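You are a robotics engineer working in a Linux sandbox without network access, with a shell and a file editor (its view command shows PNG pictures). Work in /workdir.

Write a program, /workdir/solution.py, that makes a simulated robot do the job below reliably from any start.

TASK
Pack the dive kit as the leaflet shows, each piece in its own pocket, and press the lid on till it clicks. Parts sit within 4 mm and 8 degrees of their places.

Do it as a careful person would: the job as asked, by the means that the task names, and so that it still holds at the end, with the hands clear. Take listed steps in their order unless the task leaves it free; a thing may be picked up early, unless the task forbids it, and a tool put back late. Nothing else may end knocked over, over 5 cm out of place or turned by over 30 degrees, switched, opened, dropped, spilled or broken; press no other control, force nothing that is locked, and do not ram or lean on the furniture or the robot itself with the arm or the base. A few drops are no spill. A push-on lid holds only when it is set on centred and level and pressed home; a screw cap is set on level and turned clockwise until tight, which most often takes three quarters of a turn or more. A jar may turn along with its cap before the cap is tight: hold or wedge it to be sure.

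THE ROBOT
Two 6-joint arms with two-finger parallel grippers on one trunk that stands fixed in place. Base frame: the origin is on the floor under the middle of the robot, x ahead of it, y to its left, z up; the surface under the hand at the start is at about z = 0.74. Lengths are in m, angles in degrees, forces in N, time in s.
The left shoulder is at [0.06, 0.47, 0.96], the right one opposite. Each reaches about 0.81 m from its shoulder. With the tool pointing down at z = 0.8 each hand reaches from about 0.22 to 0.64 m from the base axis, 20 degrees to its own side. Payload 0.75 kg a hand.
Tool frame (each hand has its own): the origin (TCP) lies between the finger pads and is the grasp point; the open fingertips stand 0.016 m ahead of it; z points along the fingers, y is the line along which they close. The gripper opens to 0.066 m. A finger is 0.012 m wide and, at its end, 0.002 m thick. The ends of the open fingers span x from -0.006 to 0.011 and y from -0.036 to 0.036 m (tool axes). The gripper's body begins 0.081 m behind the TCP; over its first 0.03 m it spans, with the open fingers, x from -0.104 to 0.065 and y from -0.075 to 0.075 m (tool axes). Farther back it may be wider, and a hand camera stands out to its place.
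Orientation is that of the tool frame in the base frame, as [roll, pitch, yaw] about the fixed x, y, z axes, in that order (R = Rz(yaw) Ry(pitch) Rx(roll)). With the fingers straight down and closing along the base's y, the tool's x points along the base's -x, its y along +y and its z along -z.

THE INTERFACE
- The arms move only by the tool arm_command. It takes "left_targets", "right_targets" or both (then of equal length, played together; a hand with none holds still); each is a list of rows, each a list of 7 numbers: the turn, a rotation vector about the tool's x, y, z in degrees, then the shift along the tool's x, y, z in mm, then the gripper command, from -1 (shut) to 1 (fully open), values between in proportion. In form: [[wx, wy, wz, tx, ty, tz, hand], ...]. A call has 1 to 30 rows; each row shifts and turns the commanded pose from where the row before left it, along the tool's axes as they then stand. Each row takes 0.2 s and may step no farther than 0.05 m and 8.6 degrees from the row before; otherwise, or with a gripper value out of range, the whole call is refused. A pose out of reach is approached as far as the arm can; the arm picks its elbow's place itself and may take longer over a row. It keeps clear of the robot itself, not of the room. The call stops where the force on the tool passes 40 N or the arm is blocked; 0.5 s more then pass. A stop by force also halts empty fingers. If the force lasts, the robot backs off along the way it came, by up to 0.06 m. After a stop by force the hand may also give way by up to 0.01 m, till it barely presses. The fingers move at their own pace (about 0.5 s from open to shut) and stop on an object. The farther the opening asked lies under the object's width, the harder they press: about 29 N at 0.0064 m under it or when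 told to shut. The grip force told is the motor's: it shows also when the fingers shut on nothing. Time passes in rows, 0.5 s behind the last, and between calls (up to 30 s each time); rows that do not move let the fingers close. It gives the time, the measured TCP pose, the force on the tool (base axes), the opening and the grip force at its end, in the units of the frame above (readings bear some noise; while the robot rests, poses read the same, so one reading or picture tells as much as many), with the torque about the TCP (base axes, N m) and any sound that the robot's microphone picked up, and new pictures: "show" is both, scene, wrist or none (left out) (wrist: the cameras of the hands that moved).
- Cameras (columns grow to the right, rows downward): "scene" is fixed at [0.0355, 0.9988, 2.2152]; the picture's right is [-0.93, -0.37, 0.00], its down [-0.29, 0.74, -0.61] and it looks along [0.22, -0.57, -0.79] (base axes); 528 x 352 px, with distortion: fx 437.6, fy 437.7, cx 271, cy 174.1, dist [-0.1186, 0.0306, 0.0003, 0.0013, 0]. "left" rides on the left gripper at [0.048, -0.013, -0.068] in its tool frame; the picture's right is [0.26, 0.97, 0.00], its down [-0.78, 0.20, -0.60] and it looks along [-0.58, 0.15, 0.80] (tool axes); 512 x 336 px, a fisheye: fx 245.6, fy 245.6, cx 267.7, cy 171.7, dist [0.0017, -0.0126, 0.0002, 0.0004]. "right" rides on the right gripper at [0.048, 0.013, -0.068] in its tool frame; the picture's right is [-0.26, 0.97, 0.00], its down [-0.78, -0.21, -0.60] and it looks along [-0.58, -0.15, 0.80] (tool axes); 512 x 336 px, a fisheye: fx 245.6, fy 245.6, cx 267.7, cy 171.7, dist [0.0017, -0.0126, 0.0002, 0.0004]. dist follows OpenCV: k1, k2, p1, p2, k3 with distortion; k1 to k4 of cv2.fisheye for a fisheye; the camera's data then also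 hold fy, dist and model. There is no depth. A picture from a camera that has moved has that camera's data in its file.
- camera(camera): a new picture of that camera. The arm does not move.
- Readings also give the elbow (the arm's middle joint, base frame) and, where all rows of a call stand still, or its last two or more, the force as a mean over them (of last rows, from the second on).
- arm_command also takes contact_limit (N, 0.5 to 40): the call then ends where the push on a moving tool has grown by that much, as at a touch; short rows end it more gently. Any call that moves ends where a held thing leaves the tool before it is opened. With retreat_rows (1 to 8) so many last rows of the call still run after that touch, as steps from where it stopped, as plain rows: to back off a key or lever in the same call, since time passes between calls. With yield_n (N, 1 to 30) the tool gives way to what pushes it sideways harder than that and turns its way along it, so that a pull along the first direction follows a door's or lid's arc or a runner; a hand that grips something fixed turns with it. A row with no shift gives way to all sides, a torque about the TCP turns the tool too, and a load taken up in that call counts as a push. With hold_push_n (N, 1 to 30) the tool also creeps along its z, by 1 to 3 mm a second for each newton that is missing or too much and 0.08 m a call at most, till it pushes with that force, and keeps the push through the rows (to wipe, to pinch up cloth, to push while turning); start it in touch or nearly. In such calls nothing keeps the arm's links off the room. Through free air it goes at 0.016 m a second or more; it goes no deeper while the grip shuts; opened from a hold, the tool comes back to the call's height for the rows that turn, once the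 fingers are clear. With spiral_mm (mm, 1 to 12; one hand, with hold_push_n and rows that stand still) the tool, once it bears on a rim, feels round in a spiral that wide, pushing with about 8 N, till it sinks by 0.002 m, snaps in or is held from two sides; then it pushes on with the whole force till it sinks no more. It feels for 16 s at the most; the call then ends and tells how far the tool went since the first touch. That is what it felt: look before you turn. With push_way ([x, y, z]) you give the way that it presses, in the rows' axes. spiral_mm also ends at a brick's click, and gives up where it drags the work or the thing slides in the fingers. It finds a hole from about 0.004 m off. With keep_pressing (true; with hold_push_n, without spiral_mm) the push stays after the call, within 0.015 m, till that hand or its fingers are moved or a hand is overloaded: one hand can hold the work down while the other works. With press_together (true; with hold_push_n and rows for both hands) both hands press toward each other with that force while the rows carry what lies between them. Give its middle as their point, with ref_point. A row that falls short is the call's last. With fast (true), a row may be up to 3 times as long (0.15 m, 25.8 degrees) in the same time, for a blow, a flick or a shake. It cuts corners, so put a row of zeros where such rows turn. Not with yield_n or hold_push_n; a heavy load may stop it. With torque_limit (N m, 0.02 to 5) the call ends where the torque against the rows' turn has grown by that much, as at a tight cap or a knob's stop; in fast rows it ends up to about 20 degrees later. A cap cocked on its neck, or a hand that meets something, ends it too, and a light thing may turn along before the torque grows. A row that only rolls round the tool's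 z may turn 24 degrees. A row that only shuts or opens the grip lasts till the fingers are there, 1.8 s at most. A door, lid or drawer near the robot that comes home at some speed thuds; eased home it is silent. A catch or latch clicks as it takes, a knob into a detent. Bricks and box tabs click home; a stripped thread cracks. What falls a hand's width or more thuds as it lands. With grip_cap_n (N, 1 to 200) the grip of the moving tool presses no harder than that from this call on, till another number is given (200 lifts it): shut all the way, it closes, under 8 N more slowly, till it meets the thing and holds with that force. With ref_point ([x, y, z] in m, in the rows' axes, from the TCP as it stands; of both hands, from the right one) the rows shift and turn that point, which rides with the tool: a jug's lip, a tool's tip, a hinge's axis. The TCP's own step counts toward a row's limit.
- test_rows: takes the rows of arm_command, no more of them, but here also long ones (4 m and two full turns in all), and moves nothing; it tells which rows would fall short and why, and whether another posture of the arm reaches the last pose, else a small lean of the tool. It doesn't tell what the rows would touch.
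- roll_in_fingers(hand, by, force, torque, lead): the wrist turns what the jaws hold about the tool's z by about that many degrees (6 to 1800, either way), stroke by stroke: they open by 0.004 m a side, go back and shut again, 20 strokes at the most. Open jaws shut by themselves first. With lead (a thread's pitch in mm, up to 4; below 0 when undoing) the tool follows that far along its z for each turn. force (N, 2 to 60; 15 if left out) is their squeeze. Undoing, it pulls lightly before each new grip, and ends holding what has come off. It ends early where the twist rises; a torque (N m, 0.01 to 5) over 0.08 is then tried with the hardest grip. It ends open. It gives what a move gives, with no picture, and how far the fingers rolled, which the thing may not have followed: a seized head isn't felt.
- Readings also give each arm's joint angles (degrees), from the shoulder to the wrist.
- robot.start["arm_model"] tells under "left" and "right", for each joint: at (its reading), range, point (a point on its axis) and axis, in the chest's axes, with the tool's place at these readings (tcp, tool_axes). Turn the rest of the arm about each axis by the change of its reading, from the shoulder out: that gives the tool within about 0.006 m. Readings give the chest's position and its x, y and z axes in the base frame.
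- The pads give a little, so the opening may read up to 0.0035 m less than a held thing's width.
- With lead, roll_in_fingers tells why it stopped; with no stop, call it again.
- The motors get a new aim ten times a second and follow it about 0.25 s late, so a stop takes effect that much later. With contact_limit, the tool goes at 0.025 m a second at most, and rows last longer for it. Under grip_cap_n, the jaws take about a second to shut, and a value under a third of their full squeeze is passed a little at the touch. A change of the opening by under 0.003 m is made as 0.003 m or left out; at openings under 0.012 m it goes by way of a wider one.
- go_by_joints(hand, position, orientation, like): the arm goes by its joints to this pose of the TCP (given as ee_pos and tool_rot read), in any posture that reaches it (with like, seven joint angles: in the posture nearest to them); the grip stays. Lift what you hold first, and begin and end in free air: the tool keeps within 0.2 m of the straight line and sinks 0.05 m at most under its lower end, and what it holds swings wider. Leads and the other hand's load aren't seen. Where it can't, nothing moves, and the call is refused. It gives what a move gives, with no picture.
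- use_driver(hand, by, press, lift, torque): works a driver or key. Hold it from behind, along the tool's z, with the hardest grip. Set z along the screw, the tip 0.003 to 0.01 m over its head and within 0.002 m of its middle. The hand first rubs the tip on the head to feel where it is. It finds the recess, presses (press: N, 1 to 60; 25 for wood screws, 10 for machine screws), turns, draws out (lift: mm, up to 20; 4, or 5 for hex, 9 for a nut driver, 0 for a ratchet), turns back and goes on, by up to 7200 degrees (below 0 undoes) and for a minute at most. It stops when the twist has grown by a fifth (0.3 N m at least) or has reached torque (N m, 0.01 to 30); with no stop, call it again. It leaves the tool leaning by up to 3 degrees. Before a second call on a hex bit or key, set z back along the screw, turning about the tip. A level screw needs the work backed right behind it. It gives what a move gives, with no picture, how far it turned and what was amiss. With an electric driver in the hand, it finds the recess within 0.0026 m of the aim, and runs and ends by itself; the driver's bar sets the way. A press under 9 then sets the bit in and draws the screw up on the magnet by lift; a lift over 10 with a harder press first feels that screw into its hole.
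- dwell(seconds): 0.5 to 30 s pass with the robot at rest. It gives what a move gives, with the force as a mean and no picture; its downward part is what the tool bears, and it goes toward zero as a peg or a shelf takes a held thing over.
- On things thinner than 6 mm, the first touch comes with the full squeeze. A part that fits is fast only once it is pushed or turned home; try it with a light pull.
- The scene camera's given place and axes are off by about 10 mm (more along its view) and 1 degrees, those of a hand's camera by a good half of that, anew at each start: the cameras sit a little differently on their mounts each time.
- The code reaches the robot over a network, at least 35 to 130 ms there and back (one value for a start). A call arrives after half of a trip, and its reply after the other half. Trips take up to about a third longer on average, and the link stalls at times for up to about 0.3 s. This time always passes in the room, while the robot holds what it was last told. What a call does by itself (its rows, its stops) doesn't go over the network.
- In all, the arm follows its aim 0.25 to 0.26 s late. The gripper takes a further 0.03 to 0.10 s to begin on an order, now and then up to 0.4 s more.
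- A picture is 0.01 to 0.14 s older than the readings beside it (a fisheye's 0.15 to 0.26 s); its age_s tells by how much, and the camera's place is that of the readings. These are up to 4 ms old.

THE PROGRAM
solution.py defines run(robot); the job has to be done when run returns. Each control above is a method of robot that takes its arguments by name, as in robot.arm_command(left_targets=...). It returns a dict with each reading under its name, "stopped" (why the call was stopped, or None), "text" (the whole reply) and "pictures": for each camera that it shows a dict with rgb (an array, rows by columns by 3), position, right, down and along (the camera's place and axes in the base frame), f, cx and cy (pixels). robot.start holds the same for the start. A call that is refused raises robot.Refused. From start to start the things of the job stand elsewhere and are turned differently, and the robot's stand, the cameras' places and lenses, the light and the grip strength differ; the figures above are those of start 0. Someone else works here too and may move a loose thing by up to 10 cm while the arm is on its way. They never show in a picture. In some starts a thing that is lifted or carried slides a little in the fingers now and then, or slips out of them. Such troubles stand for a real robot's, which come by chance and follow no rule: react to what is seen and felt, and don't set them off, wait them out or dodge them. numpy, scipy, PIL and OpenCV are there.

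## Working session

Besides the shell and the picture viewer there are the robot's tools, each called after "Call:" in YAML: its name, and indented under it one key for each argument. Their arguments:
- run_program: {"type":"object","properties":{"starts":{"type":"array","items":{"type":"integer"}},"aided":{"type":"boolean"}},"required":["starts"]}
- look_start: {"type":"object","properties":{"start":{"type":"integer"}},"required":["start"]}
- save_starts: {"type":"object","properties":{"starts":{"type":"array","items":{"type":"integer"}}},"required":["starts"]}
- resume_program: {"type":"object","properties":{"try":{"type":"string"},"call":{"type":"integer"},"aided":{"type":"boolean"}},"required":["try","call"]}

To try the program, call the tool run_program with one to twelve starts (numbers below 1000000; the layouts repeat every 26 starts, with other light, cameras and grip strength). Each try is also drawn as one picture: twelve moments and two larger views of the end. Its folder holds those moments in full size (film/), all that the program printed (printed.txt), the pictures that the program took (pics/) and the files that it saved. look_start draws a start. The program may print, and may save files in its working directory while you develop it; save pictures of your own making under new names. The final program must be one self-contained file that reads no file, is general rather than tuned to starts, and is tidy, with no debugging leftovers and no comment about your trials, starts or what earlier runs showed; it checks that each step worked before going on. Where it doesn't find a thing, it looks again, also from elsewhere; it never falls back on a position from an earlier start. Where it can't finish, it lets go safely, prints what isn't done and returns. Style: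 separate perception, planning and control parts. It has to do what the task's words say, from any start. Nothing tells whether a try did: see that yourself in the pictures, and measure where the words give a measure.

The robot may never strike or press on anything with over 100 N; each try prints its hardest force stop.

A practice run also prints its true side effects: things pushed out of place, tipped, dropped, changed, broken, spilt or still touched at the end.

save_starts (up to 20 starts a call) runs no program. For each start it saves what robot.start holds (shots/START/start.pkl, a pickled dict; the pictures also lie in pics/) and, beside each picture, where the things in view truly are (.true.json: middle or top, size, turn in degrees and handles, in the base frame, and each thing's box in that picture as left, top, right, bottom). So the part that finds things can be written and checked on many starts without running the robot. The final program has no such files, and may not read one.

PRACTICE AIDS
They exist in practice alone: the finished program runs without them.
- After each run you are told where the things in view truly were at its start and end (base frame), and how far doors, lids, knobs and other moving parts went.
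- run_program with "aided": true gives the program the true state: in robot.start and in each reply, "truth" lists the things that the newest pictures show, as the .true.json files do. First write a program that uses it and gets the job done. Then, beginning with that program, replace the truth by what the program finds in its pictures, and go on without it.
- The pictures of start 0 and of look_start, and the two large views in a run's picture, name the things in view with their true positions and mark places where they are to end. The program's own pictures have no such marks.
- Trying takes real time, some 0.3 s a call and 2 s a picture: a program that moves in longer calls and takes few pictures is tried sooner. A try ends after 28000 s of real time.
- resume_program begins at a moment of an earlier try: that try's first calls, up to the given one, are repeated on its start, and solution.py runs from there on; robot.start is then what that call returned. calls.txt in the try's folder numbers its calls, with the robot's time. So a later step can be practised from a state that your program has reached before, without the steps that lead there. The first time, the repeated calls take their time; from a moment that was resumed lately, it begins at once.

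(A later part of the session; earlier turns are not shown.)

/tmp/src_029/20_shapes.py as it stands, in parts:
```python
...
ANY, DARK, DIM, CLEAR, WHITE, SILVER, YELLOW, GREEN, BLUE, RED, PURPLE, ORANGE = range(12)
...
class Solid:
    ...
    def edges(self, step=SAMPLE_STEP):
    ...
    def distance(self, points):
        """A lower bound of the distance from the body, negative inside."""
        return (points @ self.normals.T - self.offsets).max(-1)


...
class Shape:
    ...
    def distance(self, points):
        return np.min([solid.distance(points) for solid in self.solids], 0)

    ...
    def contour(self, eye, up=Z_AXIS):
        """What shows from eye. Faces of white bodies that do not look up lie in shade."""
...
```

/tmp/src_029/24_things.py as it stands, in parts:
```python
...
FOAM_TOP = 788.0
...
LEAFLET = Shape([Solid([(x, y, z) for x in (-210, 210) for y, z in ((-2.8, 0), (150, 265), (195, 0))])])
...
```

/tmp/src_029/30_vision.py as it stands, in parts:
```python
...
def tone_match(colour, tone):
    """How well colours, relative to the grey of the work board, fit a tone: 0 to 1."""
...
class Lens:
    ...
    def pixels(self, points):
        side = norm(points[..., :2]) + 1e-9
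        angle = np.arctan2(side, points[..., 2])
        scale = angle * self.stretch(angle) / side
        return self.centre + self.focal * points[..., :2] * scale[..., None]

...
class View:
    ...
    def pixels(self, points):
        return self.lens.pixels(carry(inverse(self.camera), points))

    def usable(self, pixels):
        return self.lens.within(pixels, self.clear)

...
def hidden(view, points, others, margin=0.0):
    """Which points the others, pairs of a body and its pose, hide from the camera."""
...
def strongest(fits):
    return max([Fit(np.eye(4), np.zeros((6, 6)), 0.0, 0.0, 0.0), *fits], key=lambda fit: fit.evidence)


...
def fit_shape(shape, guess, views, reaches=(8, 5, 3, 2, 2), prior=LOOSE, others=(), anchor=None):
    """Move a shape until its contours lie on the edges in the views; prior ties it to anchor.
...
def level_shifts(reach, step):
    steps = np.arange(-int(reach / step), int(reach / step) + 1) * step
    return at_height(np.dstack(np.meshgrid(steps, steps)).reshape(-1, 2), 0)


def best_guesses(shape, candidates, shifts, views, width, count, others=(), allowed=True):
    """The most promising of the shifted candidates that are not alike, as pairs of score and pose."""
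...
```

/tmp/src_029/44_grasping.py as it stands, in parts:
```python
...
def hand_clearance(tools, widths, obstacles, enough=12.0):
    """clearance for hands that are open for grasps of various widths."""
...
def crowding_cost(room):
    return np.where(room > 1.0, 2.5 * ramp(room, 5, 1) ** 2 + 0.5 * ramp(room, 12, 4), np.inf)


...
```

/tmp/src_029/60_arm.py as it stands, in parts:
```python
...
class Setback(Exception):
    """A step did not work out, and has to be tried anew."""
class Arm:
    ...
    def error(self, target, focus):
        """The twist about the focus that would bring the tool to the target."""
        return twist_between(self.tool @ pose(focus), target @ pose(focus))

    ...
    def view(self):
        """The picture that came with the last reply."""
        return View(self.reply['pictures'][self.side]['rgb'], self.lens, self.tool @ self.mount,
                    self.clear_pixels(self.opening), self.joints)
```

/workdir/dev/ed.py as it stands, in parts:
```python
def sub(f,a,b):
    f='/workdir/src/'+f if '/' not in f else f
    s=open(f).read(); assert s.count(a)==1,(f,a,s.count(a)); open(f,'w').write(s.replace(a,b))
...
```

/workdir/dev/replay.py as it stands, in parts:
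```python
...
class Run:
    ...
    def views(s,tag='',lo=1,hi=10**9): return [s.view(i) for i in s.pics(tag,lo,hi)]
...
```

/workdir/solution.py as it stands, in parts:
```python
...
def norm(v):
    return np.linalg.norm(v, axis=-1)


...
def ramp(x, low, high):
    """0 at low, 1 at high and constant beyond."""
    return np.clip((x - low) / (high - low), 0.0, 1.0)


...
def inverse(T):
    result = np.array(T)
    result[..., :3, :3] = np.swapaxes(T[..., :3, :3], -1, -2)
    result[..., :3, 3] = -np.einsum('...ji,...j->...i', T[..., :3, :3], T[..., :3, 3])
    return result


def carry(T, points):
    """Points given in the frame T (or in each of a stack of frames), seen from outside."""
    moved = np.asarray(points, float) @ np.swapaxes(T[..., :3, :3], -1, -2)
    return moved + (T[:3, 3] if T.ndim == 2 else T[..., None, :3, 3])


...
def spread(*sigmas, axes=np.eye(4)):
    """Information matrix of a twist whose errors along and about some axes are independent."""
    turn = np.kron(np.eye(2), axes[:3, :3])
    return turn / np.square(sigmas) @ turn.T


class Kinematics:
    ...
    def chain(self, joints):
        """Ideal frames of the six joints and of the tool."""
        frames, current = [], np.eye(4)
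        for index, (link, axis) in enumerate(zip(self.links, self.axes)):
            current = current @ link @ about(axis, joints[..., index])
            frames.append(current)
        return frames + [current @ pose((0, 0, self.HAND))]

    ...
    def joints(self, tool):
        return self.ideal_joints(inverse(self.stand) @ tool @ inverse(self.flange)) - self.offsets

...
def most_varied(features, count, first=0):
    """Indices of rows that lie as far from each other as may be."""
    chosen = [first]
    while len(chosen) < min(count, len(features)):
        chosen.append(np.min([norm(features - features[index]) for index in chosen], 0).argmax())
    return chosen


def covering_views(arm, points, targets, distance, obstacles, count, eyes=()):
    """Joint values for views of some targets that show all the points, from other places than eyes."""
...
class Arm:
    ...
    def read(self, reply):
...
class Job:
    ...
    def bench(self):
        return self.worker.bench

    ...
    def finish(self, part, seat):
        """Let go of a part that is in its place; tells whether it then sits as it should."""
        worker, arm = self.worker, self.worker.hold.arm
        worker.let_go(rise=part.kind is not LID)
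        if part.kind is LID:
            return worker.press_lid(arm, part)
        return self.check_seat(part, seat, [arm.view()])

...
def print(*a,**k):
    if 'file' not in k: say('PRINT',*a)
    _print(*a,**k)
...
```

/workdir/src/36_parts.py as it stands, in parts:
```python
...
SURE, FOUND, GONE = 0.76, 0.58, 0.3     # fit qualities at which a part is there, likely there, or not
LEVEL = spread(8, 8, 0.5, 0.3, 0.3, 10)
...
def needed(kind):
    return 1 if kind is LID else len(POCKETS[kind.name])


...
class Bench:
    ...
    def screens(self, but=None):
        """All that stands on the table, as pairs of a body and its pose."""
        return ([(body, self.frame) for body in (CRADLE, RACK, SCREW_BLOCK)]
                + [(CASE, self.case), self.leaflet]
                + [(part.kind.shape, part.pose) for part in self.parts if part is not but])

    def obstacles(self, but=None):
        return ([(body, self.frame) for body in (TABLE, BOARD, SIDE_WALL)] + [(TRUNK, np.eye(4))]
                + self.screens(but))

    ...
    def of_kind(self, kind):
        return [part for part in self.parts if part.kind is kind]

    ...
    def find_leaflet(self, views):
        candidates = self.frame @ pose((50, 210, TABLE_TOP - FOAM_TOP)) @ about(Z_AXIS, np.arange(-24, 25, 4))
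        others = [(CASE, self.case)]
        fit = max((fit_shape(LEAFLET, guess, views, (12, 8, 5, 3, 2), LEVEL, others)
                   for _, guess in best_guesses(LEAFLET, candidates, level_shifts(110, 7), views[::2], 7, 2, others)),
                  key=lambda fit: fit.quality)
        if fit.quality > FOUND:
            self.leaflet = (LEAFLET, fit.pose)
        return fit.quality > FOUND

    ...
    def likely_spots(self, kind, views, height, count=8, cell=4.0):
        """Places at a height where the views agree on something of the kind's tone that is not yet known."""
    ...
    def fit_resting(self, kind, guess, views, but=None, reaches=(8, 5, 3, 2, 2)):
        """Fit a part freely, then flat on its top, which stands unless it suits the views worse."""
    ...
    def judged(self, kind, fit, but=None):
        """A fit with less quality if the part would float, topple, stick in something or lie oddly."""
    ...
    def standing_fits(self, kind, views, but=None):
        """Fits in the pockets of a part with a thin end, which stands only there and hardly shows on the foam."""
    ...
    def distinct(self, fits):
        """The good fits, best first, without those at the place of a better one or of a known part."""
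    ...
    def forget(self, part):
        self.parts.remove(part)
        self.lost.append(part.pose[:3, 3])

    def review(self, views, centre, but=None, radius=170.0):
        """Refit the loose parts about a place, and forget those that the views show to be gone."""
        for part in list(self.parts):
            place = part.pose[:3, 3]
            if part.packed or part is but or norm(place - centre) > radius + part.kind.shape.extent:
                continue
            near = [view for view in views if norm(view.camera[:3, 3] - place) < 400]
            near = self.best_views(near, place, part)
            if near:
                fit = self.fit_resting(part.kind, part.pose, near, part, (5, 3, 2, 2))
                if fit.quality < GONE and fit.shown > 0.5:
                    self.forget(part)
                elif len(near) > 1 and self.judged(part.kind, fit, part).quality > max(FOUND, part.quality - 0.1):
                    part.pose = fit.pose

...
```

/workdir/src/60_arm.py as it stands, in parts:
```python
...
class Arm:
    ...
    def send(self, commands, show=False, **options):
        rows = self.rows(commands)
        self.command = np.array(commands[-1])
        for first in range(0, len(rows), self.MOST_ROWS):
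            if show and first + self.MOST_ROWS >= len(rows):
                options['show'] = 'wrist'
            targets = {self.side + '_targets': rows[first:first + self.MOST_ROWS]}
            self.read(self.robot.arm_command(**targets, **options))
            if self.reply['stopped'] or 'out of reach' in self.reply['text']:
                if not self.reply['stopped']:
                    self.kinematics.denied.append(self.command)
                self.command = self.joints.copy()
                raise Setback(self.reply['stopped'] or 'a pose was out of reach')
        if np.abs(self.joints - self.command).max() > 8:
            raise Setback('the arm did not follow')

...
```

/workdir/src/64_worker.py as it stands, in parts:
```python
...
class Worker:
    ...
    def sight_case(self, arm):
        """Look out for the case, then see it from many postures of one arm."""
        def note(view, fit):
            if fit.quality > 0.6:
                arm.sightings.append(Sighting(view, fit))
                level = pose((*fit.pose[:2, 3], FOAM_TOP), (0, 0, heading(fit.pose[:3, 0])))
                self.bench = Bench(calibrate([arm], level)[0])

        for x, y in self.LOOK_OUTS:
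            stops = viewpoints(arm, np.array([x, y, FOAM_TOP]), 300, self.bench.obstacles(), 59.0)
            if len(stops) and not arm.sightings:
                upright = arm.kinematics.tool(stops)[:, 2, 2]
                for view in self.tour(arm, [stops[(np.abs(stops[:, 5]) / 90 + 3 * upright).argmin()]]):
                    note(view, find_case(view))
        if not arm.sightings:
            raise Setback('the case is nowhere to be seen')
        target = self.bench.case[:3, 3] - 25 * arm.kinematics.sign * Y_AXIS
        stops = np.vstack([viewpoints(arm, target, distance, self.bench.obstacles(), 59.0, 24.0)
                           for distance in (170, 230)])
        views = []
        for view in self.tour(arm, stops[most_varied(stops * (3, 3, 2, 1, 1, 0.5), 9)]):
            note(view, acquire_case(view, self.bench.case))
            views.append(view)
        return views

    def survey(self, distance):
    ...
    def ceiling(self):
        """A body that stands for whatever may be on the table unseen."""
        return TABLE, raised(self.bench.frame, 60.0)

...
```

View /workdir/view/c20.png

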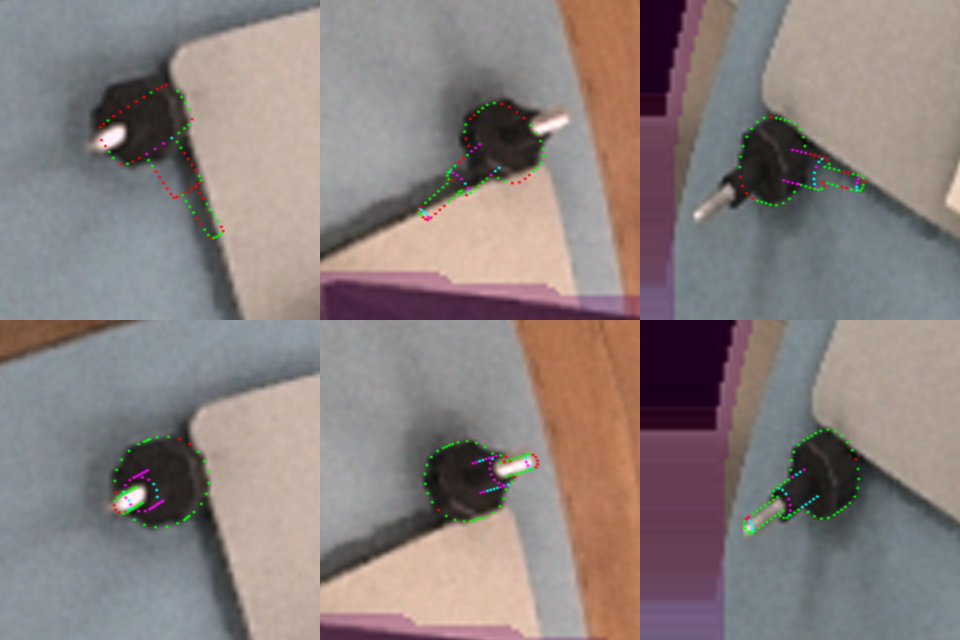

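```bash
cd /workdir; dev/build.sh; awk 'length>112 {print FILENAME": "FNR": "length}' src/*.py | wc -l; awk 'length>116 {print FILENAME":"FNR": "$0}' src/*.py; python - <<'E'
import re,ast,collections
s=open('/workdir/solution.py').read(); t=ast.parse(s)
names=set()
for n in ast.walk(t):
    if isinstance(n,(ast.FunctionDef,ast.ClassDef)): names.add(n.name)
    if isinstance(n,ast.Name) and isinstance(n.ctx,ast.Store): names.add(n.id)
    if isinstance(n,ast.Attribute) and isinstance(n.ctx,ast.Store): names.add(n.attr)
    if isinstance(n,ast.arg): names.add(n.arg)
print([n for n in names if len(re.findall(r'\b'+n+r'\b',s))<2])
E
cat src/10_geometry.py src/34_calibration.py
```

```text
9
src/20_shapes.py:192:         away = np.select([paint[:, None], brim[:, None]], [-edges.inward, (faces * shaded[..., None]).sum(0)], middle)
src/36_parts.py:112:                    for _, guess in best_guesses(LEAFLET, candidates, level_shifts(110, 7), views[::2], 7, 2, others)),
src/36_parts.py:149:         share = cv2.GaussianBlur((votes / (voters + 0.2)).reshape(size), (0, 0), (3 + 0.15 * kind.grips[0].width) / cell)
['__getitem__', '__len__']


# ======================================================================
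# Geometry
# ======================================================================

X_AXIS, Y_AXIS, Z_AXIS = np.eye(3)


def norm(v):
    return np.linalg.norm(v, axis=-1)


def unit(v):
    return v / (norm(v)[..., None] + 1e-12)


def dot(a, b):
    return (a * b).sum(-1)


def ramp(x, low, high):
    """0 at low, 1 at high and constant beyond."""
    return np.clip((x - low) / (high - low), 0.0, 1.0)


def wrap(angle):
    return (angle + 180.0) % 360.0 - 180.0


def pose(position=(0, 0, 0), turn=(0, 0, 0)):
    """Poses from positions and rotation vectors; both may be stacked."""
    position, turn = np.asarray(position, float), np.asarray(turn, float)
    stack = np.broadcast_shapes(position.shape, turn.shape)[:-1]
    rotation = Rotation.from_rotvec(turn.reshape(-1, 3), degrees=True).as_matrix()
    result = np.zeros(stack + (4, 4))
    result[..., :3, :3] = rotation.reshape(turn.shape[:-1] + (3, 3))
    result[..., :3, 3] = position
    result[..., 3, 3] = 1.0
    return result


def about(axis, angle):
    return pose(turn=np.multiply.outer(np.asarray(angle, float), axis))


def frame(x_axis, y_axis, position=(0, 0, 0)):
    result = pose(position)
    result[:3, :3] = np.column_stack([x_axis, y_axis, np.cross(x_axis, y_axis)])
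    return result


def inverse(T):
    result = np.array(T)
    result[..., :3, :3] = np.swapaxes(T[..., :3, :3], -1, -2)
    result[..., :3, 3] = -np.einsum('...ji,...j->...i', T[..., :3, :3], T[..., :3, 3])
    return result


def carry(T, points):
    """Points given in the frame T (or in each of a stack of frames), seen from outside."""
    moved = np.asarray(points, float) @ np.swapaxes(T[..., :3, :3], -1, -2)
    return moved + (T[:3, 3] if T.ndim == 2 else T[..., None, :3, 3])


def nudge(T, twist):
    """Shift by twist[:3] and turn about the pose's own origin by twist[3:], in outer axes."""
    twist = np.asarray(twist, float)
    result = pose(turn=twist[..., 3:]) @ T
    result[..., :3, 3] = T[..., :3, 3] + twist[..., :3]
    return result


def raised(T, height):
    return pose(np.multiply.outer(height, Z_AXIS)) @ T


def twist_between(start, end):
    """The twist that nudges start to end."""
    turn = end[..., :3, :3] @ np.swapaxes(start[..., :3, :3], -1, -2)
    vector = Rotation.from_matrix(turn.reshape(-1, 3, 3)).as_rotvec(degrees=True)
    return np.concatenate([end[..., :3, 3] - start[..., :3, 3],
                           vector.reshape(turn.shape[:-2] + (3,))], -1)


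def gap(a, b):
    """Distance and angle between two poses."""
    twist = twist_between(a, b)
    return norm(twist[..., :3]), norm(twist[..., 3:])


def angle_between(a, b):
    return np.degrees(np.arccos(np.clip(dot(unit(a), unit(b)), -1.0, 1.0)))


def heading(v):
    return np.degrees(np.arctan2(v[..., 1], v[..., 0]))


def spread(*sigmas, axes=np.eye(4)):
    """Information matrix of a twist whose errors along and about some axes are independent."""
    turn = np.kron(np.eye(2), axes[:3, :3])
    return turn / np.square(sigmas) @ turn.T


class Kinematics:
    """One arm: the ideal chain that the readings follow, and its calibrated true counterpart."""

    ELBOW = np.array([59.55, 0.0, 300.0])
    FOREARM, HAND = 300.0, 200.0
    LOWEST = np.array([-170.0, -60.0, 17.0, -125.0, 7.0, -170.0])
    HIGHEST = np.array([170.0, 70.4, 165.0, 125.0, 106.0, 170.0])

    def __init__(self, side):
        self.sign = 1.0 if side == 'right' else -1.0
        self.shoulder = np.array([60.0, -470.0 * self.sign, 960.0])
        self.axes = np.array([self.sign * Z_AXIS, Y_AXIS, Y_AXIS,
                              self.sign * Z_AXIS, Y_AXIS, self.sign * Z_AXIS])
        self.links = pose([self.shoulder, (0, 0, 0), self.ELBOW,
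                           (0, 0, self.FOREARM), (0, 0, 0), (0, 0, 0)])
        self.offsets = np.zeros(6)
        self.stand = np.eye(4)
        self.flange = np.eye(4)
        self.denied = []    # joint values that the robot would not go to

    def chain(self, joints):
        """Ideal frames of the six joints and of the tool."""
        frames, current = [], np.eye(4)
        for index, (link, axis) in enumerate(zip(self.links, self.axes)):
            current = current @ link @ about(axis, joints[..., index])
            frames.append(current)
        return frames + [current @ pose((0, 0, self.HAND))]

    def ideal_tool(self, joints):
        return self.chain(joints)[-1]

    def ideal_joints(self, tool):
        """Elbow-up, wrist-down solution; NaN where the wrist is out of reach."""
        wrist = tool[..., :3, 3] - self.HAND * tool[..., :3, 2] - self.shoulder
        upper, crook = norm(self.ELBOW), np.arctan2(self.ELBOW[0], self.ELBOW[2])
        cosine = (dot(wrist, wrist) - upper ** 2 - self.FOREARM ** 2) / (2 * upper * self.FOREARM)
        bend = np.arccos(np.where(np.abs(cosine) <= 1.0, cosine, np.nan))
        waist = np.arctan2(wrist[..., 1], wrist[..., 0])
        lift = (np.arctan2(norm(wrist[..., :2]), wrist[..., 2])
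                - np.arctan2(self.FOREARM * np.sin(bend), upper + self.FOREARM * np.cos(bend)))
        pitch = lift + bend
        out = np.stack([np.cos(waist), np.sin(waist), 0 * waist], -1)
        cos, sin = np.cos(pitch)[..., None], np.sin(pitch)[..., None]
        forearm = np.stack([cos * out - sin * Z_AXIS, np.cross(Z_AXIS, out),
                            sin * out + cos * Z_AXIS], -2)
        hand = forearm @ tool[..., :3, :3]
        return np.degrees(np.stack([
            self.sign * waist, lift - crook, bend + crook,
            self.sign * np.arctan2(hand[..., 1, 2], hand[..., 0, 2]),
            np.arccos(np.clip(hand[..., 2, 2], -1.0, 1.0)),
            self.sign * np.arctan2(hand[..., 2, 1], -hand[..., 2, 0])], -1))

    def tool(self, joints):
        return self.stand @ self.ideal_tool(joints + self.offsets) @ self.flange

    def joints(self, tool):
        return self.ideal_joints(inverse(self.stand) @ tool @ inverse(self.flange)) - self.offsets

    def jacobian(self, joints):
        """Twist of the tool for one degree of each joint."""
        frames = self.chain(joints + self.offsets)
        axes = np.array([T[:3, :3] @ axis for T, axis in zip(frames, self.axes)])
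        levers = frames[-1][:3, 3] - np.array([T[:3, 3] for T in frames[:-1]])
        return np.vstack([np.radians(np.cross(axes, levers)).T, axes.T])

    def margin(self, joints):
        """Degrees left to the nearest joint limit; negative where out of reach."""
        room = np.minimum(joints - self.LOWEST, self.HIGHEST - joints).min(-1)
        return np.nan_to_num(room, nan=-99.0)


# ======================================================================
# Perception: finding the case and calibrating the arms on it
# ======================================================================

def find_mount(lens, nominal, pictures):
    """The camera's pose in the tool frame, from pictures of the fingers at known openings."""
    seen = [(View(rgb, lens, np.eye(4), lens.field), fingertips(opening)) for rgb, opening in pictures]
    anchor = tool = inverse(nominal)
    prior = spread(5, 5, 5, 0.7, 0.7, 0.7)
    for reach in (30, 20, 12, 8, 5, 3, 2):
        matches = [(match_edges(view, shape, tool, reach), view) for view, shape in seen]
        tool = adjust(matches, tool, reach, prior, anchor).pose
    return inverse(tool)


def find_case(view):
    """Search a view for a dark rectangle in an orange rim, and fit the case to it."""
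    cell, centre = 5.0, view.camera[:3, 3] * (1, 1, 0) + (0, 0, FOAM_TOP)
    grid = centre + level_shifts(500, cell)
    pixels = view.pixels(grid).reshape(2 * (int(np.sqrt(len(grid))),) + (2,))
    colour, usable = view.sample(pixels), view.usable(pixels)
    orange, dark = (np.float32(tone_match(colour, tone) * usable) for tone in (ORANGE, DARK))
    near = level_shifts(200, cell).reshape(81, 81, 3)
    guesses = []
    for yaw in range(0, 180, 10):
        outside = (np.abs(near @ about(Z_AXIS, yaw)[:3, :3]) - CASE.high)[..., :2].max(-1)
        ring, inside = np.exp(-(outside / 15) ** 2), 0.2 * (outside < -15)
        score = cv2.filter2D(orange, -1, ring - 3 * inside) + cv2.filter2D(dark, -1, inside)
        guesses.append((score.max(), pose(grid[score.argmax()], (0, 0, yaw))))
    guesses.sort(key=lambda guess: -guess[0])
    return max((acquire_case(view, guess @ about(Z_AXIS, turn))
                for _, guess in guesses[:3] for turn in (0, 180)), key=lambda fit: fit.quality)


def acquire_case(view, guess):
    """Fit the case in a view whose camera pose may be some degrees off."""
    fit = fit_shape(CASE, guess, [view])
    if fit.quality < 0.8:
        candidates = [nudge(guess, (0, 0, rise, 0, 0, turn))
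                      for rise in (-16, 0, 16) for turn in (-6, -3, 0, 3, 6)]
        for _, start in best_guesses(CASE, candidates, level_shifts(40, 4), [view], 4, 4):
            fit = max(fit, fit_shape(CASE, start, [view], (10, 8, 6, 4, 3, 2, 2)),
                      key=lambda other: other.quality)
    return fit


class Sighting:
    """Where a hand's camera saw the case at given joint readings."""

    ARM_SCATTER = np.diag(np.square([0.3, 0.3, 0.3, 0.08, 0.08, 0.08]))

    def __init__(self, view, fit):
        self.joints = view.joints
        self.seen = inverse(view.camera) @ fit.pose
        covariance = np.linalg.inv(fit.information + LOOSE) + self.ARM_SCATTER
        self.whiten = np.linalg.inv(np.linalg.cholesky(covariance))


ERROR_SIZES = np.array([3.0] * 6 + [6.0] * 3 + [0.5] * 3 + [1.5] * 3 + [0.5] * 3)


def set_errors(kinematics, errors):
    """Joint zero offsets, then the twists of the arm's stand and of the hand on its wrist."""
    shoulder = pose(kinematics.shoulder)
    kinematics.offsets = errors[:6]
    kinematics.stand = nudge(shoulder, errors[6:12]) @ inverse(shoulder)
    kinematics.flange = nudge(np.eye(4), errors[12:])


def calibrate(arms, case):
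    """Fit each arm's errors so that all its sightings put the case at one level pose.

    Returns that pose and how far the sightings stay from it, in standard deviations.
    """
    def place(values):
        x, y, yaw = values[:3]
        return nudge(case, (x, y, 0, 0, 0, yaw))

    def misfits(values):
        result = []
        for arm, errors in zip(arms, values[3:].reshape(len(arms), -1)):
            set_errors(arm.kinematics, errors)
            joints, seen, whiten = (np.array([getattr(sighting, name) for sighting in arm.sightings])
                                    for name in ('joints', 'seen', 'whiten'))
            twists = twist_between(place(values), arm.kinematics.tool(joints) @ arm.mount @ seen)
            result.append(np.einsum('nij,nj->ni', whiten, twists))
        return np.concatenate(result)

    sizes = np.concatenate([(100.0, 100.0, 20.0), np.tile(ERROR_SIZES, len(arms))])
    values = least_squares(lambda values: np.append(misfits(values), values / sizes),
                           np.zeros(len(sizes)), x_scale=sizes, loss='soft_l1', f_scale=2.0).x
    return place(values), norm(misfits(values)) / np.sqrt(6)
```

```bash
cd /workdir/dev; awk 'length>110 {print FILENAME":"FNR": "$0}' ../src/*.py
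```

```text
../src/20_shapes.py:192:         away = np.select([paint[:, None], brim[:, None]], [-edges.inward, (faces * shaded[..., None]).sum(0)], middle)
../src/24_things.py:26:         return (np.abs(points[..., :2] - (self.x, self.y)) < (self.width / 2 + 1, self.length / 2 + 1)).all(-1)
../src/30_vision.py:157:     shown = view.usable(view.pixels(points)) & ~hidden(view, points, others) & (contour.certain | (reach <= 3))
../src/36_parts.py:29:         return np.where(levels == FOAM_TOP, 0.7 * ramp(brighter, -0.05, -0.12) * tone_match(colour, DARK), dark)
../src/36_parts.py:112:                    for _, guess in best_guesses(LEAFLET, candidates, level_shifts(110, 7), views[::2], 7, 2, others)),
../src/36_parts.py:124:         free = np.all([body.distance(carry(inverse(placed), points)) > 3 for body, placed in self.screens()], 0)
../src/36_parts.py:149:         share = cv2.GaussianBlur((votes / (voters + 0.2)).reshape(size), (0, 0), (3 + 0.15 * kind.grips[0].width) / cell)
../src/36_parts.py:217:         return strongest(self.judged(kind, self.fit_resting(kind, guess, views, but), but) for guess in guesses)
../src/36_parts.py:227:             guesses = best_guesses(shape, candidates, shifts, views, 3, count, others, np.abs(heights - 2) < 11)
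../src/36_parts.py:242:         """Fits in the pockets of a part with a thin end, which stands only there and hardly shows on the foam."""
../src/36_parts.py:254:             ranked = itertools.zip_longest(*(self.likely_spots(kind, views, height) for height in kind.probes))
../src/36_parts.py:257:             wanted, fits = needed(kind) - len(self.of_kind(kind)), self.distinct(self.standing_fits(kind, views))
../src/36_parts.py:290:                 elif len(near) > 1 and self.judged(part.kind, fit, part).quality > max(FOUND, part.quality - 0.1):
../src/36_parts.py:394:     return max((fit_shape(part.kind.shape, guess, [view], prior=spread(3, 3, 1, 2, 2, 5)) for guess in guesses),
../src/44_grasping.py:170:             total = costs[rows, columns] + crowding_cost(hand_clearance(*hands(rows, columns), self.obstacles))
../src/44_grasping.py:249:                 costs = costs[chosen] + (np.minimum(finish[chosen], onward) if to_goal and not skew else onward)
../src/60_arm.py:151:             if norm(error[:2]) < leeway * sideways and abs(error[2]) < leeway * upright and norm(error[3:]) < 1.2:
../src/64_worker.py:48:             centres, radii = np.vstack([centres, carry(inverse(self.hold.grasp), held)]), np.append(radii, sizes)
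../src/64_worker.py:128:             stops = covering_views(arm, points[side], targets, distance, self.bench.obstacles() + [self.ceiling()],
```

```bash
cd /workdir/dev; cat > p15.py <<'E'
from ed import *
P='36_parts.py'
sub('20_shapes.py','''        away = np.select([paint[:, None], brim[:, None]], [-edges.inward, (faces * shaded[..., None]).sum(0)], middle)
''','''        into_shade = (faces * shaded[..., None]).sum(0)
        away = np.select([paint[:, None], brim[:, None]], [-edges.inward, into_shade], middle)
''')
sub('24_things.py','''        return (np.abs(points[..., :2] - (self.x, self.y)) < (self.width / 2 + 1, self.length / 2 + 1)).all(-1)
''','''        reach = (self.width / 2 + 1, self.length / 2 + 1)
        return (np.abs(points[..., :2] - (self.x, self.y)) < reach).all(-1)
''')
sub('30_vision.py','''    shown = view.usable(view.pixels(points)) & ~hidden(view, points, others) & (contour.certain | (reach <= 3))
''','''    shown = view.usable(view.pixels(points)) & ~hidden(view, points, others)
    shown &= contour.certain | (reach <= 3)
''')
sub(P,'''        return np.where(levels == FOAM_TOP, 0.7 * ramp(brighter, -0.05, -0.12) * tone_match(colour, DARK), dark)
''','''        darker = ramp(brighter, -0.05, -0.12) * tone_match(colour, DARK)
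        return np.where(levels == FOAM_TOP, 0.7 * darker, dark)
''')
sub(P,'''        fit = max((fit_shape(LEAFLET, guess, views, (12, 8, 5, 3, 2), LEVEL, others)
                   for _, guess in best_guesses(LEAFLET, candidates, level_shifts(110, 7), views[::2], 7, 2, others)),
                  key=lambda fit: fit.quality)
''','''        guesses = best_guesses(LEAFLET, candidates, level_shifts(110, 7), views[::2], 7, 2, others)
        fit = max((fit_shape(LEAFLET, guess, views, (12, 8, 5, 3, 2), LEVEL, others) for _, guess in guesses),
                  key=lambda fit: fit.quality)
''')
sub(P,'''        free = np.all([body.distance(carry(inverse(placed), points)) > 3 for body, placed in self.screens()], 0)
        return points, free, (len(ys), len(xs))
''','''        room = np.min([body.distance(carry(inverse(placed), points)) for body, placed in self.screens()], 0)
        return points, room > 3, (len(ys), len(xs))
''')
sub(P,'''        share = cv2.GaussianBlur((votes / (voters + 0.2)).reshape(size), (0, 0), (3 + 0.15 * kind.grips[0].width) / cell)
''','''        blur = 3 + 0.15 * kind.grips[0].width
        share = cv2.GaussianBlur((votes / (voters + 0.2)).reshape(size), (0, 0), blur / cell)
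''')
sub(P,'''        return strongest(self.judged(kind, self.fit_resting(kind, guess, views, but), but) for guess in guesses)
''','''        fits = [self.fit_resting(kind, guess, views, but) for guess in guesses]
        return strongest(self.judged(kind, fit, but) for fit in fits)
''')
sub(P,'''            guesses = best_guesses(shape, candidates, shifts, views, 3, count, others, np.abs(heights - 2) < 11)
''','''            on_a_top = np.abs(heights - 2) < 11
            guesses = best_guesses(shape, candidates, shifts, views, 3, count, others, on_a_top)
''')
sub(P,'''"""Fits in the pockets of a part with a thin end, which stands only there and hardly shows on the foam."""''','''"""Fits in the pockets of a part with a thin end, which hardly shows on the foam."""''')
sub(P,'''            ranked = itertools.zip_longest(*(self.likely_spots(kind, views, height) for height in kind.probes))
            spots = [spot for spot in itertools.chain(*ranked) if spot is not None][:5 if thorough else 12]
''','''            by_height = [self.likely_spots(kind, views, height) for height in kind.probes]
            ranked = itertools.chain(*itertools.zip_longest(*by_height))
            spots = [spot for spot in ranked if spot is not None][:5 if thorough else 12]
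''')
sub(P,'''            wanted, fits = needed(kind) - len(self.of_kind(kind)), self.distinct(self.standing_fits(kind, views))
''','''            wanted = needed(kind) - len(self.of_kind(kind))
            fits = self.distinct(self.standing_fits(kind, views))
''')
sub(P,'''                if fit.quality < GONE and fit.shown > 0.5:
                    self.forget(part)
                elif len(near) > 1 and self.judged(part.kind, fit, part).quality > max(FOUND, part.quality - 0.1):
''','''                good_enough = max(FOUND, part.quality - 0.1)
                if fit.quality < GONE and fit.shown > 0.5:
                    self.forget(part)
                elif len(near) > 1 and self.judged(part.kind, fit, part).quality > good_enough:
''')
sub(P,'''    return max((fit_shape(part.kind.shape, guess, [view], prior=spread(3, 3, 1, 2, 2, 5)) for guess in guesses),
               key=lambda fit: fit.quality).pose
''','''    fits = [fit_shape(part.kind.shape, guess, [view], prior=spread(3, 3, 1, 2, 2, 5)) for guess in guesses]
    return max(fits, key=lambda fit: fit.quality).pose
''')
sub('44_grasping.py','''            total = costs[rows, columns] + crowding_cost(hand_clearance(*hands(rows, columns), self.obstacles))
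''','''            room = hand_clearance(*hands(rows, columns), self.obstacles)
            total = costs[rows, columns] + crowding_cost(room)
''')
sub('44_grasping.py','''                costs = costs[chosen] + (np.minimum(finish[chosen], onward) if to_goal and not skew else onward)
''','''                if to_goal and not skew:
                    onward = np.minimum(finish[chosen], onward)
                costs = costs[chosen] + onward
''')
sub('60_arm.py','''            if norm(error[:2]) < leeway * sideways and abs(error[2]) < leeway * upright and norm(error[3:]) < 1.2:
''','''            if max(norm(error[:2]) / sideways, abs(error[2]) / upright) < leeway and norm(error[3:]) < 1.2:
''')
sub('64_worker.py','''            centres, radii = np.vstack([centres, carry(inverse(self.hold.grasp), held)]), np.append(radii, sizes)
''','''            centres = np.vstack([centres, carry(inverse(self.hold.grasp), held)])
            radii = np.append(radii, sizes)
''')
sub('64_worker.py','''        views = []
        for arm, side, count in zip(self.arms, (across < 60, across > -60), (4, 8)):
            targets = points[side][most_varied(points[side], 3 * count)]
            stops = covering_views(arm, points[side], targets, distance, self.bench.obstacles() + [self.ceiling()],
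                                   count, self.surveyed_from)
''','''        obstacles, views = self.bench.obstacles() + [self.ceiling()], []
        for arm, side, count in zip(self.arms, (across < 60, across > -60), (4, 8)):
            targets = points[side][most_varied(points[side], 3 * count)]
            stops = covering_views(arm, points[side], targets, distance, obstacles, count, self.surveyed_from)
''')
sub('60_arm.py','''            self.read(self.robot.arm_command(**targets, **options))
            if self.reply''','''            try:
                self.read(self.robot.arm_command(**targets, **options))
            except self.robot.Refused as refusal:
                self.command = self.joints.copy()
                raise Setback(f'a move was refused: {refusal}') from refusal
            if self.reply''')
E
python p15.py; cd ..; dev/build.sh; awk 'length>110' solution.py; cd dev; python x22.py | cut -c1-100; grep -c . ../solution.py; cp -r ../src /tmp/src_030
```

```text
029_start30 267 buckle 2 2 raw 0.96 shown 1.00 judged 0.96 True 0.96 [ 237 -201  -31]
029_start30 287 buckle 2 0 None False 0.75 [493 184 -34]
029_start30 358 buckle 2 2 raw 0.83 shown 0.94 judged 0.83 True 0.83 [ 166 -104  -27]
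029_start30 475 red filter 2 2 raw 0.91 shown 0.48 judged 0.91 True 0.91 [-115  -14   -6]
029_start33 92 housing 2 2 raw 0.93 shown 0.81 judged 1.00 True 1.00 [-88  51  -2]
029_start28 266 light 2 2 raw 0.78 shown 0.75 judged 0.78 True 0.78 [ 88 -14  -1]
2212
```

Call:
run_program:
  starts: [104,108,110,112,114,116]

```text
start 104: the program ran to its end; ended at 1507 s after 687 calls; force stops 0; side effects: none; picture: runs/030_start104/film.png
truly, at the start (base frame, m): silver housing middle [0.61, -0.19, 0.768], turned -85.0 degrees; kit camera middle [0.65, -0.32, 0.763], turned 18.0 degrees; twin charger middle [0.64, -0.449, 0.762], turned 1.0 degrees; yellow float middle [0.389, -0.279, 0.762], turned -156.0 degrees; green dive light middle [0.315, -0.2, 0.76], turned -167.0 degrees; blue buckle middle [0.337, -0.359, 0.761], turned -178.0 degrees; blue buckle middle [0.553, -0.474, 0.758], turned 36.0 degrees; red filter middle [0.5, -0.21, 0.774], turned 0.0 degrees; purple filter middle [0.5, -0.24, 0.774], turned 0.0 degrees; orange filter middle [0.5, -0.18, 0.774], turned 0.0 degrees; white battery middle [0.583, -0.376, 0.765], turned -4.0 degrees; white battery middle [0.5, -0.315, 0.769], turned 0.0 degrees; white battery middle [0.5, -0.345, 0.769], turned 0.0 degrees; black knob screw middle [0.411, -0.587, 0.762], turned 22.0 degrees; black knob screw middle [0.482, -0.464, 0.761], turned 173.0 degrees; clear case lid middle [0.475, 0.325, 0.779], turned 1.0 degrees
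truly, at the end (base frame, m): silver housing middle [0.56, 0.117, 0.786], turned -90.0 degrees; kit camera middle [0.559, 0.034, 0.789], turned -90.0 degrees; twin charger middle [0.559, -0.035, 0.788], turned 90.0 degrees; yellow float middle [0.443, 0.097, 0.787], turned 90.0 degrees; green dive light middle [0.495, -0.059, 0.787], turned 22.0 degrees; blue buckle middle [0.443, 0.001, 0.79], turned 90.0 degrees; blue buckle middle [0.444, -0.06, 0.79], turned -90.0 degrees; red filter middle [0.496, 0.144, 0.782], turned 0.0 degrees; purple filter middle [0.495, 0.118, 0.782], turned 0.0 degrees; orange filter middle [0.496, 0.088, 0.782], turned 0.0 degrees; white battery middle [0.495, -0.005, 0.786], turned 0.0 degrees; white battery middle [0.496, 0.052, 0.786], turned -180.0 degrees; white battery middle [0.495, 0.024, 0.786], turned 0.0 degrees; black knob screw middle [0.54, -0.089, 0.783], turned -168.0 degrees; black knob screw middle [0.577, -0.089, 0.783], turned 143.0 degrees; clear case lid middle [0.509, 0.03, 0.812], turned 90.0 degrees
The kit is packed and the lid has clicked home.

start 108: the program ran to its end; ended at 1686 s after 796 calls; force stops 0; side effects: none; picture: runs/030_start108/film.png
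truly, at the start (base frame, m): silver housing middle [0.623, -0.204, 0.768], turned -129.0 degrees; kit camera middle [0.335, -0.293, 0.763], turned 79.0 degrees; twin charger middle [0.62, -0.327, 0.762], turned -6.0 degrees; yellow float middle [0.358, -0.092, 0.762], turned -105.0 degrees; green dive light middle [0.5, -0.433, 0.763], turned -2.0 degrees; blue buckle middle [0.309, -0.207, 0.757], turned -103.0 degrees; blue buckle middle [0.694, -0.463, 0.753], turned -162.0 degrees; red filter middle [0.5, -0.21, 0.774], turned 0.0 degrees; purple filter middle [0.5, -0.24, 0.774], turned 0.0 degrees; orange filter middle [0.5, -0.18, 0.774], turned 0.0 degrees; white battery middle [0.523, -0.515, 0.757], turned -131.0 degrees; white battery middle [0.5, -0.315, 0.769], turned 0.0 degrees; white battery middle [0.5, -0.345, 0.769], turned 0.0 degrees; black knob screw middle [0.42, -0.315, 0.761], turned 114.0 degrees; black knob screw middle [0.343, -0.477, 0.765], turned -161.0 degrees; clear case lid middle [0.576, 0.336, 0.779], turned 13.0 degrees
truly, at the end (base frame, m): silver housing middle [0.56, 0.116, 0.786], turned -91.0 degrees; kit camera middle [0.56, 0.034, 0.789], turned -91.0 degrees; twin charger middle [0.559, -0.034, 0.788], turned -90.0 degrees; yellow float middle [0.445, 0.097, 0.787], turned -90.0 degrees; green dive light middle [0.497, -0.058, 0.787], turned -120.0 degrees; blue buckle middle [0.445, 0.001, 0.79], turned 90.0 degrees; blue buckle middle [0.444, -0.06, 0.79], turned -90.0 degrees; red filter middle [0.497, 0.144, 0.782], turned -180.0 degrees; purple filter middle [0.496, 0.117, 0.782], turned 0.0 degrees; orange filter middle [0.497, 0.088, 0.782], turned 0.0 degrees; white battery middle [0.496, -0.004, 0.786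], turned 0.0 degrees; white battery middle [0.495, 0.051, 0.786], turned 180.0 degrees; white battery middle [0.495, 0.023, 0.786], turned 180.0 degrees; black knob screw middle [0.577, -0.089, 0.783], turned 161.0 degrees; black knob screw middle [0.539, -0.088, 0.784], turned 139.0 degrees; clear case lid middle [0.51, 0.03, 0.812], turned -90.0 degrees
Setback: stopped in row 10 (right hand): the held thing left the tool; the commanded pose is now the measured one
The kit is packed and the lid has clicked home.

start 110: the program ran to its end; ended at 1540 s after 712 calls; force stops 0; side effects: none; picture: runs/030_start110/film.png
truly, at the start (base frame, m): silver housing middle [0.669, -0.184, 0.766], turned -93.0 degrees; kit camera middle [0.336, -0.159, 0.763], turned 161.0 degrees; twin charger middle [0.624, -0.433, 0.762], turned -136.0 degrees; yellow float middle [0.362, -0.299, 0.762], turned -31.0 degrees; green dive light middle [0.437, -0.528, 0.755], turned -74.0 degrees; blue buckle middle [0.344, -0.547, 0.753], turned 37.0 degrees; blue buckle middle [0.645, -0.268, 0.761], turned -161.0 degrees; red filter middle [0.5, -0.21, 0.774], turned 0.0 degrees; purple filter middle [0.5, -0.24, 0.774], turned 0.0 degrees; orange filter middle [0.5, -0.18, 0.774], turned 0.0 degrees; white battery middle [0.551, -0.317, 0.765], turned 98.0 degrees; white battery middle [0.448, -0.328, 0.765], turned 134.0 degrees; white battery middle [0.5, -0.345, 0.769], turned 0.0 degrees; black knob screw middle [0.408, -0.191, 0.761], turned -112.0 degrees; black knob screw middle [0.567, -0.175, 0.761], turned 29.0 degrees; clear case lid middle [0.523, 0.341, 0.779], turned 179.0 degrees
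truly, at the end (base frame, m): silver housing middle [0.559, 0.117, 0.786], turned -90.0 degrees; kit camera middle [0.559, 0.034, 0.789], turned -90.0 degrees; twin charger middle [0.56, -0.034, 0.788], turned -91.0 degrees; yellow float middle [0.443, 0.097, 0.787], turned 90.0 degrees; green dive light middle [0.496, -0.057, 0.787], turned -149.0 degrees; blue buckle middle [0.443, -0.06, 0.79], turned -90.0 degrees; blue buckle middle [0.444, -0.001, 0.79], turned -90.0 degrees; red filter middle [0.496, 0.144, 0.782], turned 0.0 degrees; purple filter middle [0.496, 0.117, 0.782], turned 0.0 degrees; orange filter middle [0.495, 0.089, 0.782], turned 0.0 degrees; white battery middle [0.495, -0.004, 0.786], turned 1.0 degrees; white battery middle [0.496, 0.052, 0.786], turned 180.0 degrees; white battery middle [0.496, 0.024, 0.786], turned 0.0 degrees; black knob screw middle [0.539, -0.089, 0.784], turned 150.0 degrees; black knob screw middle [0.578, -0.088, 0.784], turned 165.0 degrees; clear case lid middle [0.51, 0.03, 0.812], turned 90.0 degrees
The kit is packed and the lid has clicked home.

start 112: the program ran to its end; ended at 1433 s after 644 calls; force stops 0; side effects: none; picture: runs/030_start112/film.png
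truly, at the start (base frame, m): silver housing middle [0.56, -0.24, 0.768], turned -85.0 degrees; kit camera middle [0.571, -0.357, 0.763], turned -16.0 degrees; twin charger middle [0.464, -0.46, 0.762], turned -79.0 degrees; yellow float middle [0.367, -0.269, 0.762], turned -113.0 degrees; green dive light middle [0.42, -0.582, 0.755], turned 28.0 degrees; blue buckle middle [0.312, -0.131, 0.761], turned -13.0 degrees; blue buckle middle [0.308, -0.577, 0.753], turned -169.0 degrees; red filter middle [0.45, -0.26, 0.774], turned 0.0 degrees; purple filter middle [0.45, -0.29, 0.774], turned 0.0 degrees; orange filter middle [0.45, -0.23, 0.774], turned 0.0 degrees; white battery middle [0.384, -0.368, 0.765], turned -79.0 degrees; white battery middle [0.45, -0.365, 0.769], turned 0.0 degrees; white battery middle [0.45, -0.395, 0.769], turned 0.0 degrees; black knob screw middle [0.743, -0.404, 0.762], turned 96.0 degrees; black knob screw middle [0.546, -0.585, 0.753], turned -97.0 degrees; clear case lid middle [0.497, 0.284, 0.779], turned -14.0 degrees
truly, at the end (base frame, m): silver housing middle [0.509, 0.067, 0.786], turned -90.0 degrees; kit camera middle [0.511, -0.016, 0.789], turned -90.0 degrees; twin charger middle [0.51, -0.083, 0.788], turned 90.0 degrees; yellow float middle [0.395, 0.048, 0.787], turned 90.0 degrees; green dive light middle [0.446, -0.107, 0.787], turned 153.0 degrees; blue buckle middle [0.394, -0.05, 0.79], turned -90.0 degrees; blue buckle middle [0.394, -0.109, 0.79], turned 90.0 degrees; red filter middle [0.445, 0.095, 0.782], turned 0.0 degrees; purple filter middle [0.446, 0.067, 0.782], turned 180.0 degrees; orange filter middle [0.446, 0.04, 0.782], turned 180.0 degrees; white battery middle [0.445, -0.026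, 0.786], turned 180.0 degrees; white battery middle [0.445, 0.003, 0.786], turned 180.0 degrees; white battery middle [0.446, -0.053, 0.786], turned 180.0 degrees; black knob screw middle [0.528, -0.137, 0.783], turned 34.0 degrees; black knob screw middle [0.489, -0.138, 0.784], turned 11.0 degrees; clear case lid middle [0.46, -0.02, 0.812], turned 90.0 degrees
The kit is packed and the lid has clicked home.

start 114: the program ran to its end; ended at 1559 s after 744 calls; force stops 0; side effects: none; picture: runs/030_start114/film.png
truly, at the start (base frame, m): silver housing middle [0.364, -0.04, 0.768], turned -99.0 degrees; kit camera middle [0.598, -0.259, 0.763], turned 41.0 degrees; twin charger middle [0.521, -0.431, 0.762], turned 87.0 degrees; yellow float middle [0.405, -0.183, 0.762], turned -64.0 degrees; green dive light middle [0.361, -0.52, 0.755], turned -40.0 degrees; blue buckle middle [0.316, -0.237, 0.759], turned 22.0 degrees; blue buckle middle [0.548, -0.505, 0.753], turned -147.0 degrees; red filter middle [0.5, -0.21, 0.774], turned 0.0 degrees; purple filter middle [0.5, -0.24, 0.774], turned 0.0 degrees; orange filter middle [0.5, -0.18, 0.774], turned 0.0 degrees; white battery middle [0.605, -0.389, 0.765], turned 52.0 degrees; white battery middle [0.472, -0.386, 0.765], turned -95.0 degrees; white battery middle [0.5, -0.345, 0.769], turned 0.0 degrees; black knob screw middle [0.622, -0.544, 0.762], turned -26.0 degrees; black knob screw middle [0.593, -0.438, 0.761], turned 127.0 degrees; clear case lid middle [0.5, 0.308, 0.779], turned 0.0 degrees
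truly, at the end (base frame, m): silver housing middle [0.559, 0.119, 0.786], turned -90.0 degrees; kit camera middle [0.559, 0.033, 0.789], turned -90.0 degrees; twin charger middle [0.559, -0.035, 0.788], turned 90.0 degrees; yellow float middle [0.443, 0.098, 0.787], turned 90.0 degrees; green dive light middle [0.495, -0.059, 0.787], turned 103.0 degrees; blue buckle middle [0.444, 0.001, 0.79], turned -91.0 degrees; blue buckle middle [0.444, -0.059, 0.79], turned -90.0 degrees; red filter middle [0.497, 0.145, 0.782], turned 0.0 degrees; purple filter middle [0.496, 0.117, 0.782], turned 180.0 degrees; orange filter middle [0.497, 0.089, 0.782], turned 0.0 degrees; white battery middle [0.495, -0.004, 0.786], turned 0.0 degrees; white battery middle [0.496, 0.025, 0.786], turned 0.0 degrees; white battery middle [0.497, 0.053, 0.786], turned 180.0 degrees; black knob screw middle [0.539, -0.088, 0.784], turned -56.0 degrees; black knob screw middle [0.577, -0.089, 0.784], turned -142.0 degrees; clear case lid middle [0.51, 0.03, 0.812], turned -90.0 degrees
The kit is packed and the lid has clicked home.

start 116: the program ran to its end; ended at 4240 s after 2312 calls; force stops 1, the hardest at 40 N; side effects: none; picture: runs/030_start116/film.png
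truly, at the start (base frame, m): silver housing middle [0.652, -0.239, 0.768], turned 104.0 degrees; kit camera middle [0.748, -0.33, 0.755], turned 145.0 degrees; twin charger middle [0.591, -0.442, 0.762], turned 76.0 degrees; yellow float middle [0.351, 0.002, 0.762], turned -128.0 degrees; green dive light middle [0.405, -0.295, 0.763], turned 45.0 degrees; blue buckle middle [0.367, -0.391, 0.761], turned -103.0 degrees; blue buckle middle [0.341, -0.263, 0.761], turned 167.0 degrees; red filter middle [0.5, -0.26, 0.774], turned 0.0 degrees; purple filter middle [0.5, -0.29, 0.774], turned 0.0 degrees; orange filter middle [0.5, -0.23, 0.774], turned 0.0 degrees; white battery middle [0.398, -0.525, 0.757], turned 165.0 degrees; white battery middle [0.5, -0.365, 0.769], turned 0.0 degrees; white battery middle [0.5, -0.395, 0.769], turned 0.0 degrees; black knob screw middle [0.664, -0.501, 0.76], turned -72.0 degrees; black knob screw middle [0.379, -0.564, 0.762], turned 69.0 degrees; clear case lid middle [0.475, 0.251, 0.779], turned -177.0 degrees
truly, at the end (base frame, m): silver housing middle [0.365, -0.11, 0.788], turned -16.0 degrees; kit camera middle [0.783, -0.29, 0.755], turned 146.0 degrees; twin charger middle [0.556, -0.082, 0.788], turned 91.0 degrees; yellow float middle [0.352, -0.006, 0.762], turned -124.0 degrees; green dive light middle [0.493, -0.107, 0.787], turned 109.0 degrees; blue buckle middle [0.441, -0.11, 0.79], turned 91.0 degrees; blue buckle middle [0.44, -0.05, 0.79], turned -89.0 degrees; red filter middle [0.489, 0.095, 0.782], turned -179.0 degrees; purple filter middle [0.489, 0.067, 0.782], turned 1.0 degrees; orange filter middle [0.491, 0.04, 0.782], turned 1.0 degrees; white battery middle [0.491, -0.054, 0.786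], turned 1.0 degrees; white battery middle [0.491, 0.003, 0.786], turned -179.0 degrees; white battery middle [0.492, -0.025, 0.786], turned -180.0 degrees; black knob screw middle [0.575, -0.137, 0.783], turned 168.0 degrees; black knob screw middle [0.536, -0.138, 0.783], turned -150.0 degrees; clear case lid middle [0.467, 0.251, 0.779], turned -177.0 degrees
Setback: the housing has to be taken anew
Setback: the fingers met something on their way to the housing
Setback: no hand can take the camera
Setback: no hand can take the camera
Setback: the fingers met something on their way to the float
Setback: the fingers met something on their way to the float
Setback: the float is not where it was
Setback: the fingers met something on their way to the float
Setback: the fingers met something on their way to the float
Setback: the fingers met something on their way to the float
Setback: the fingers met something on their way to the float
Setback: the fingers met something on their way to the float
Setback: stopped in row 5 (right hand): the held thing left the tool; the commanded pose is now the measured one
Setback: the fingers met something on their way to the float
Setback: the battery is not where it was
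Not packed: housing, camera, float
The lid is not on.
```

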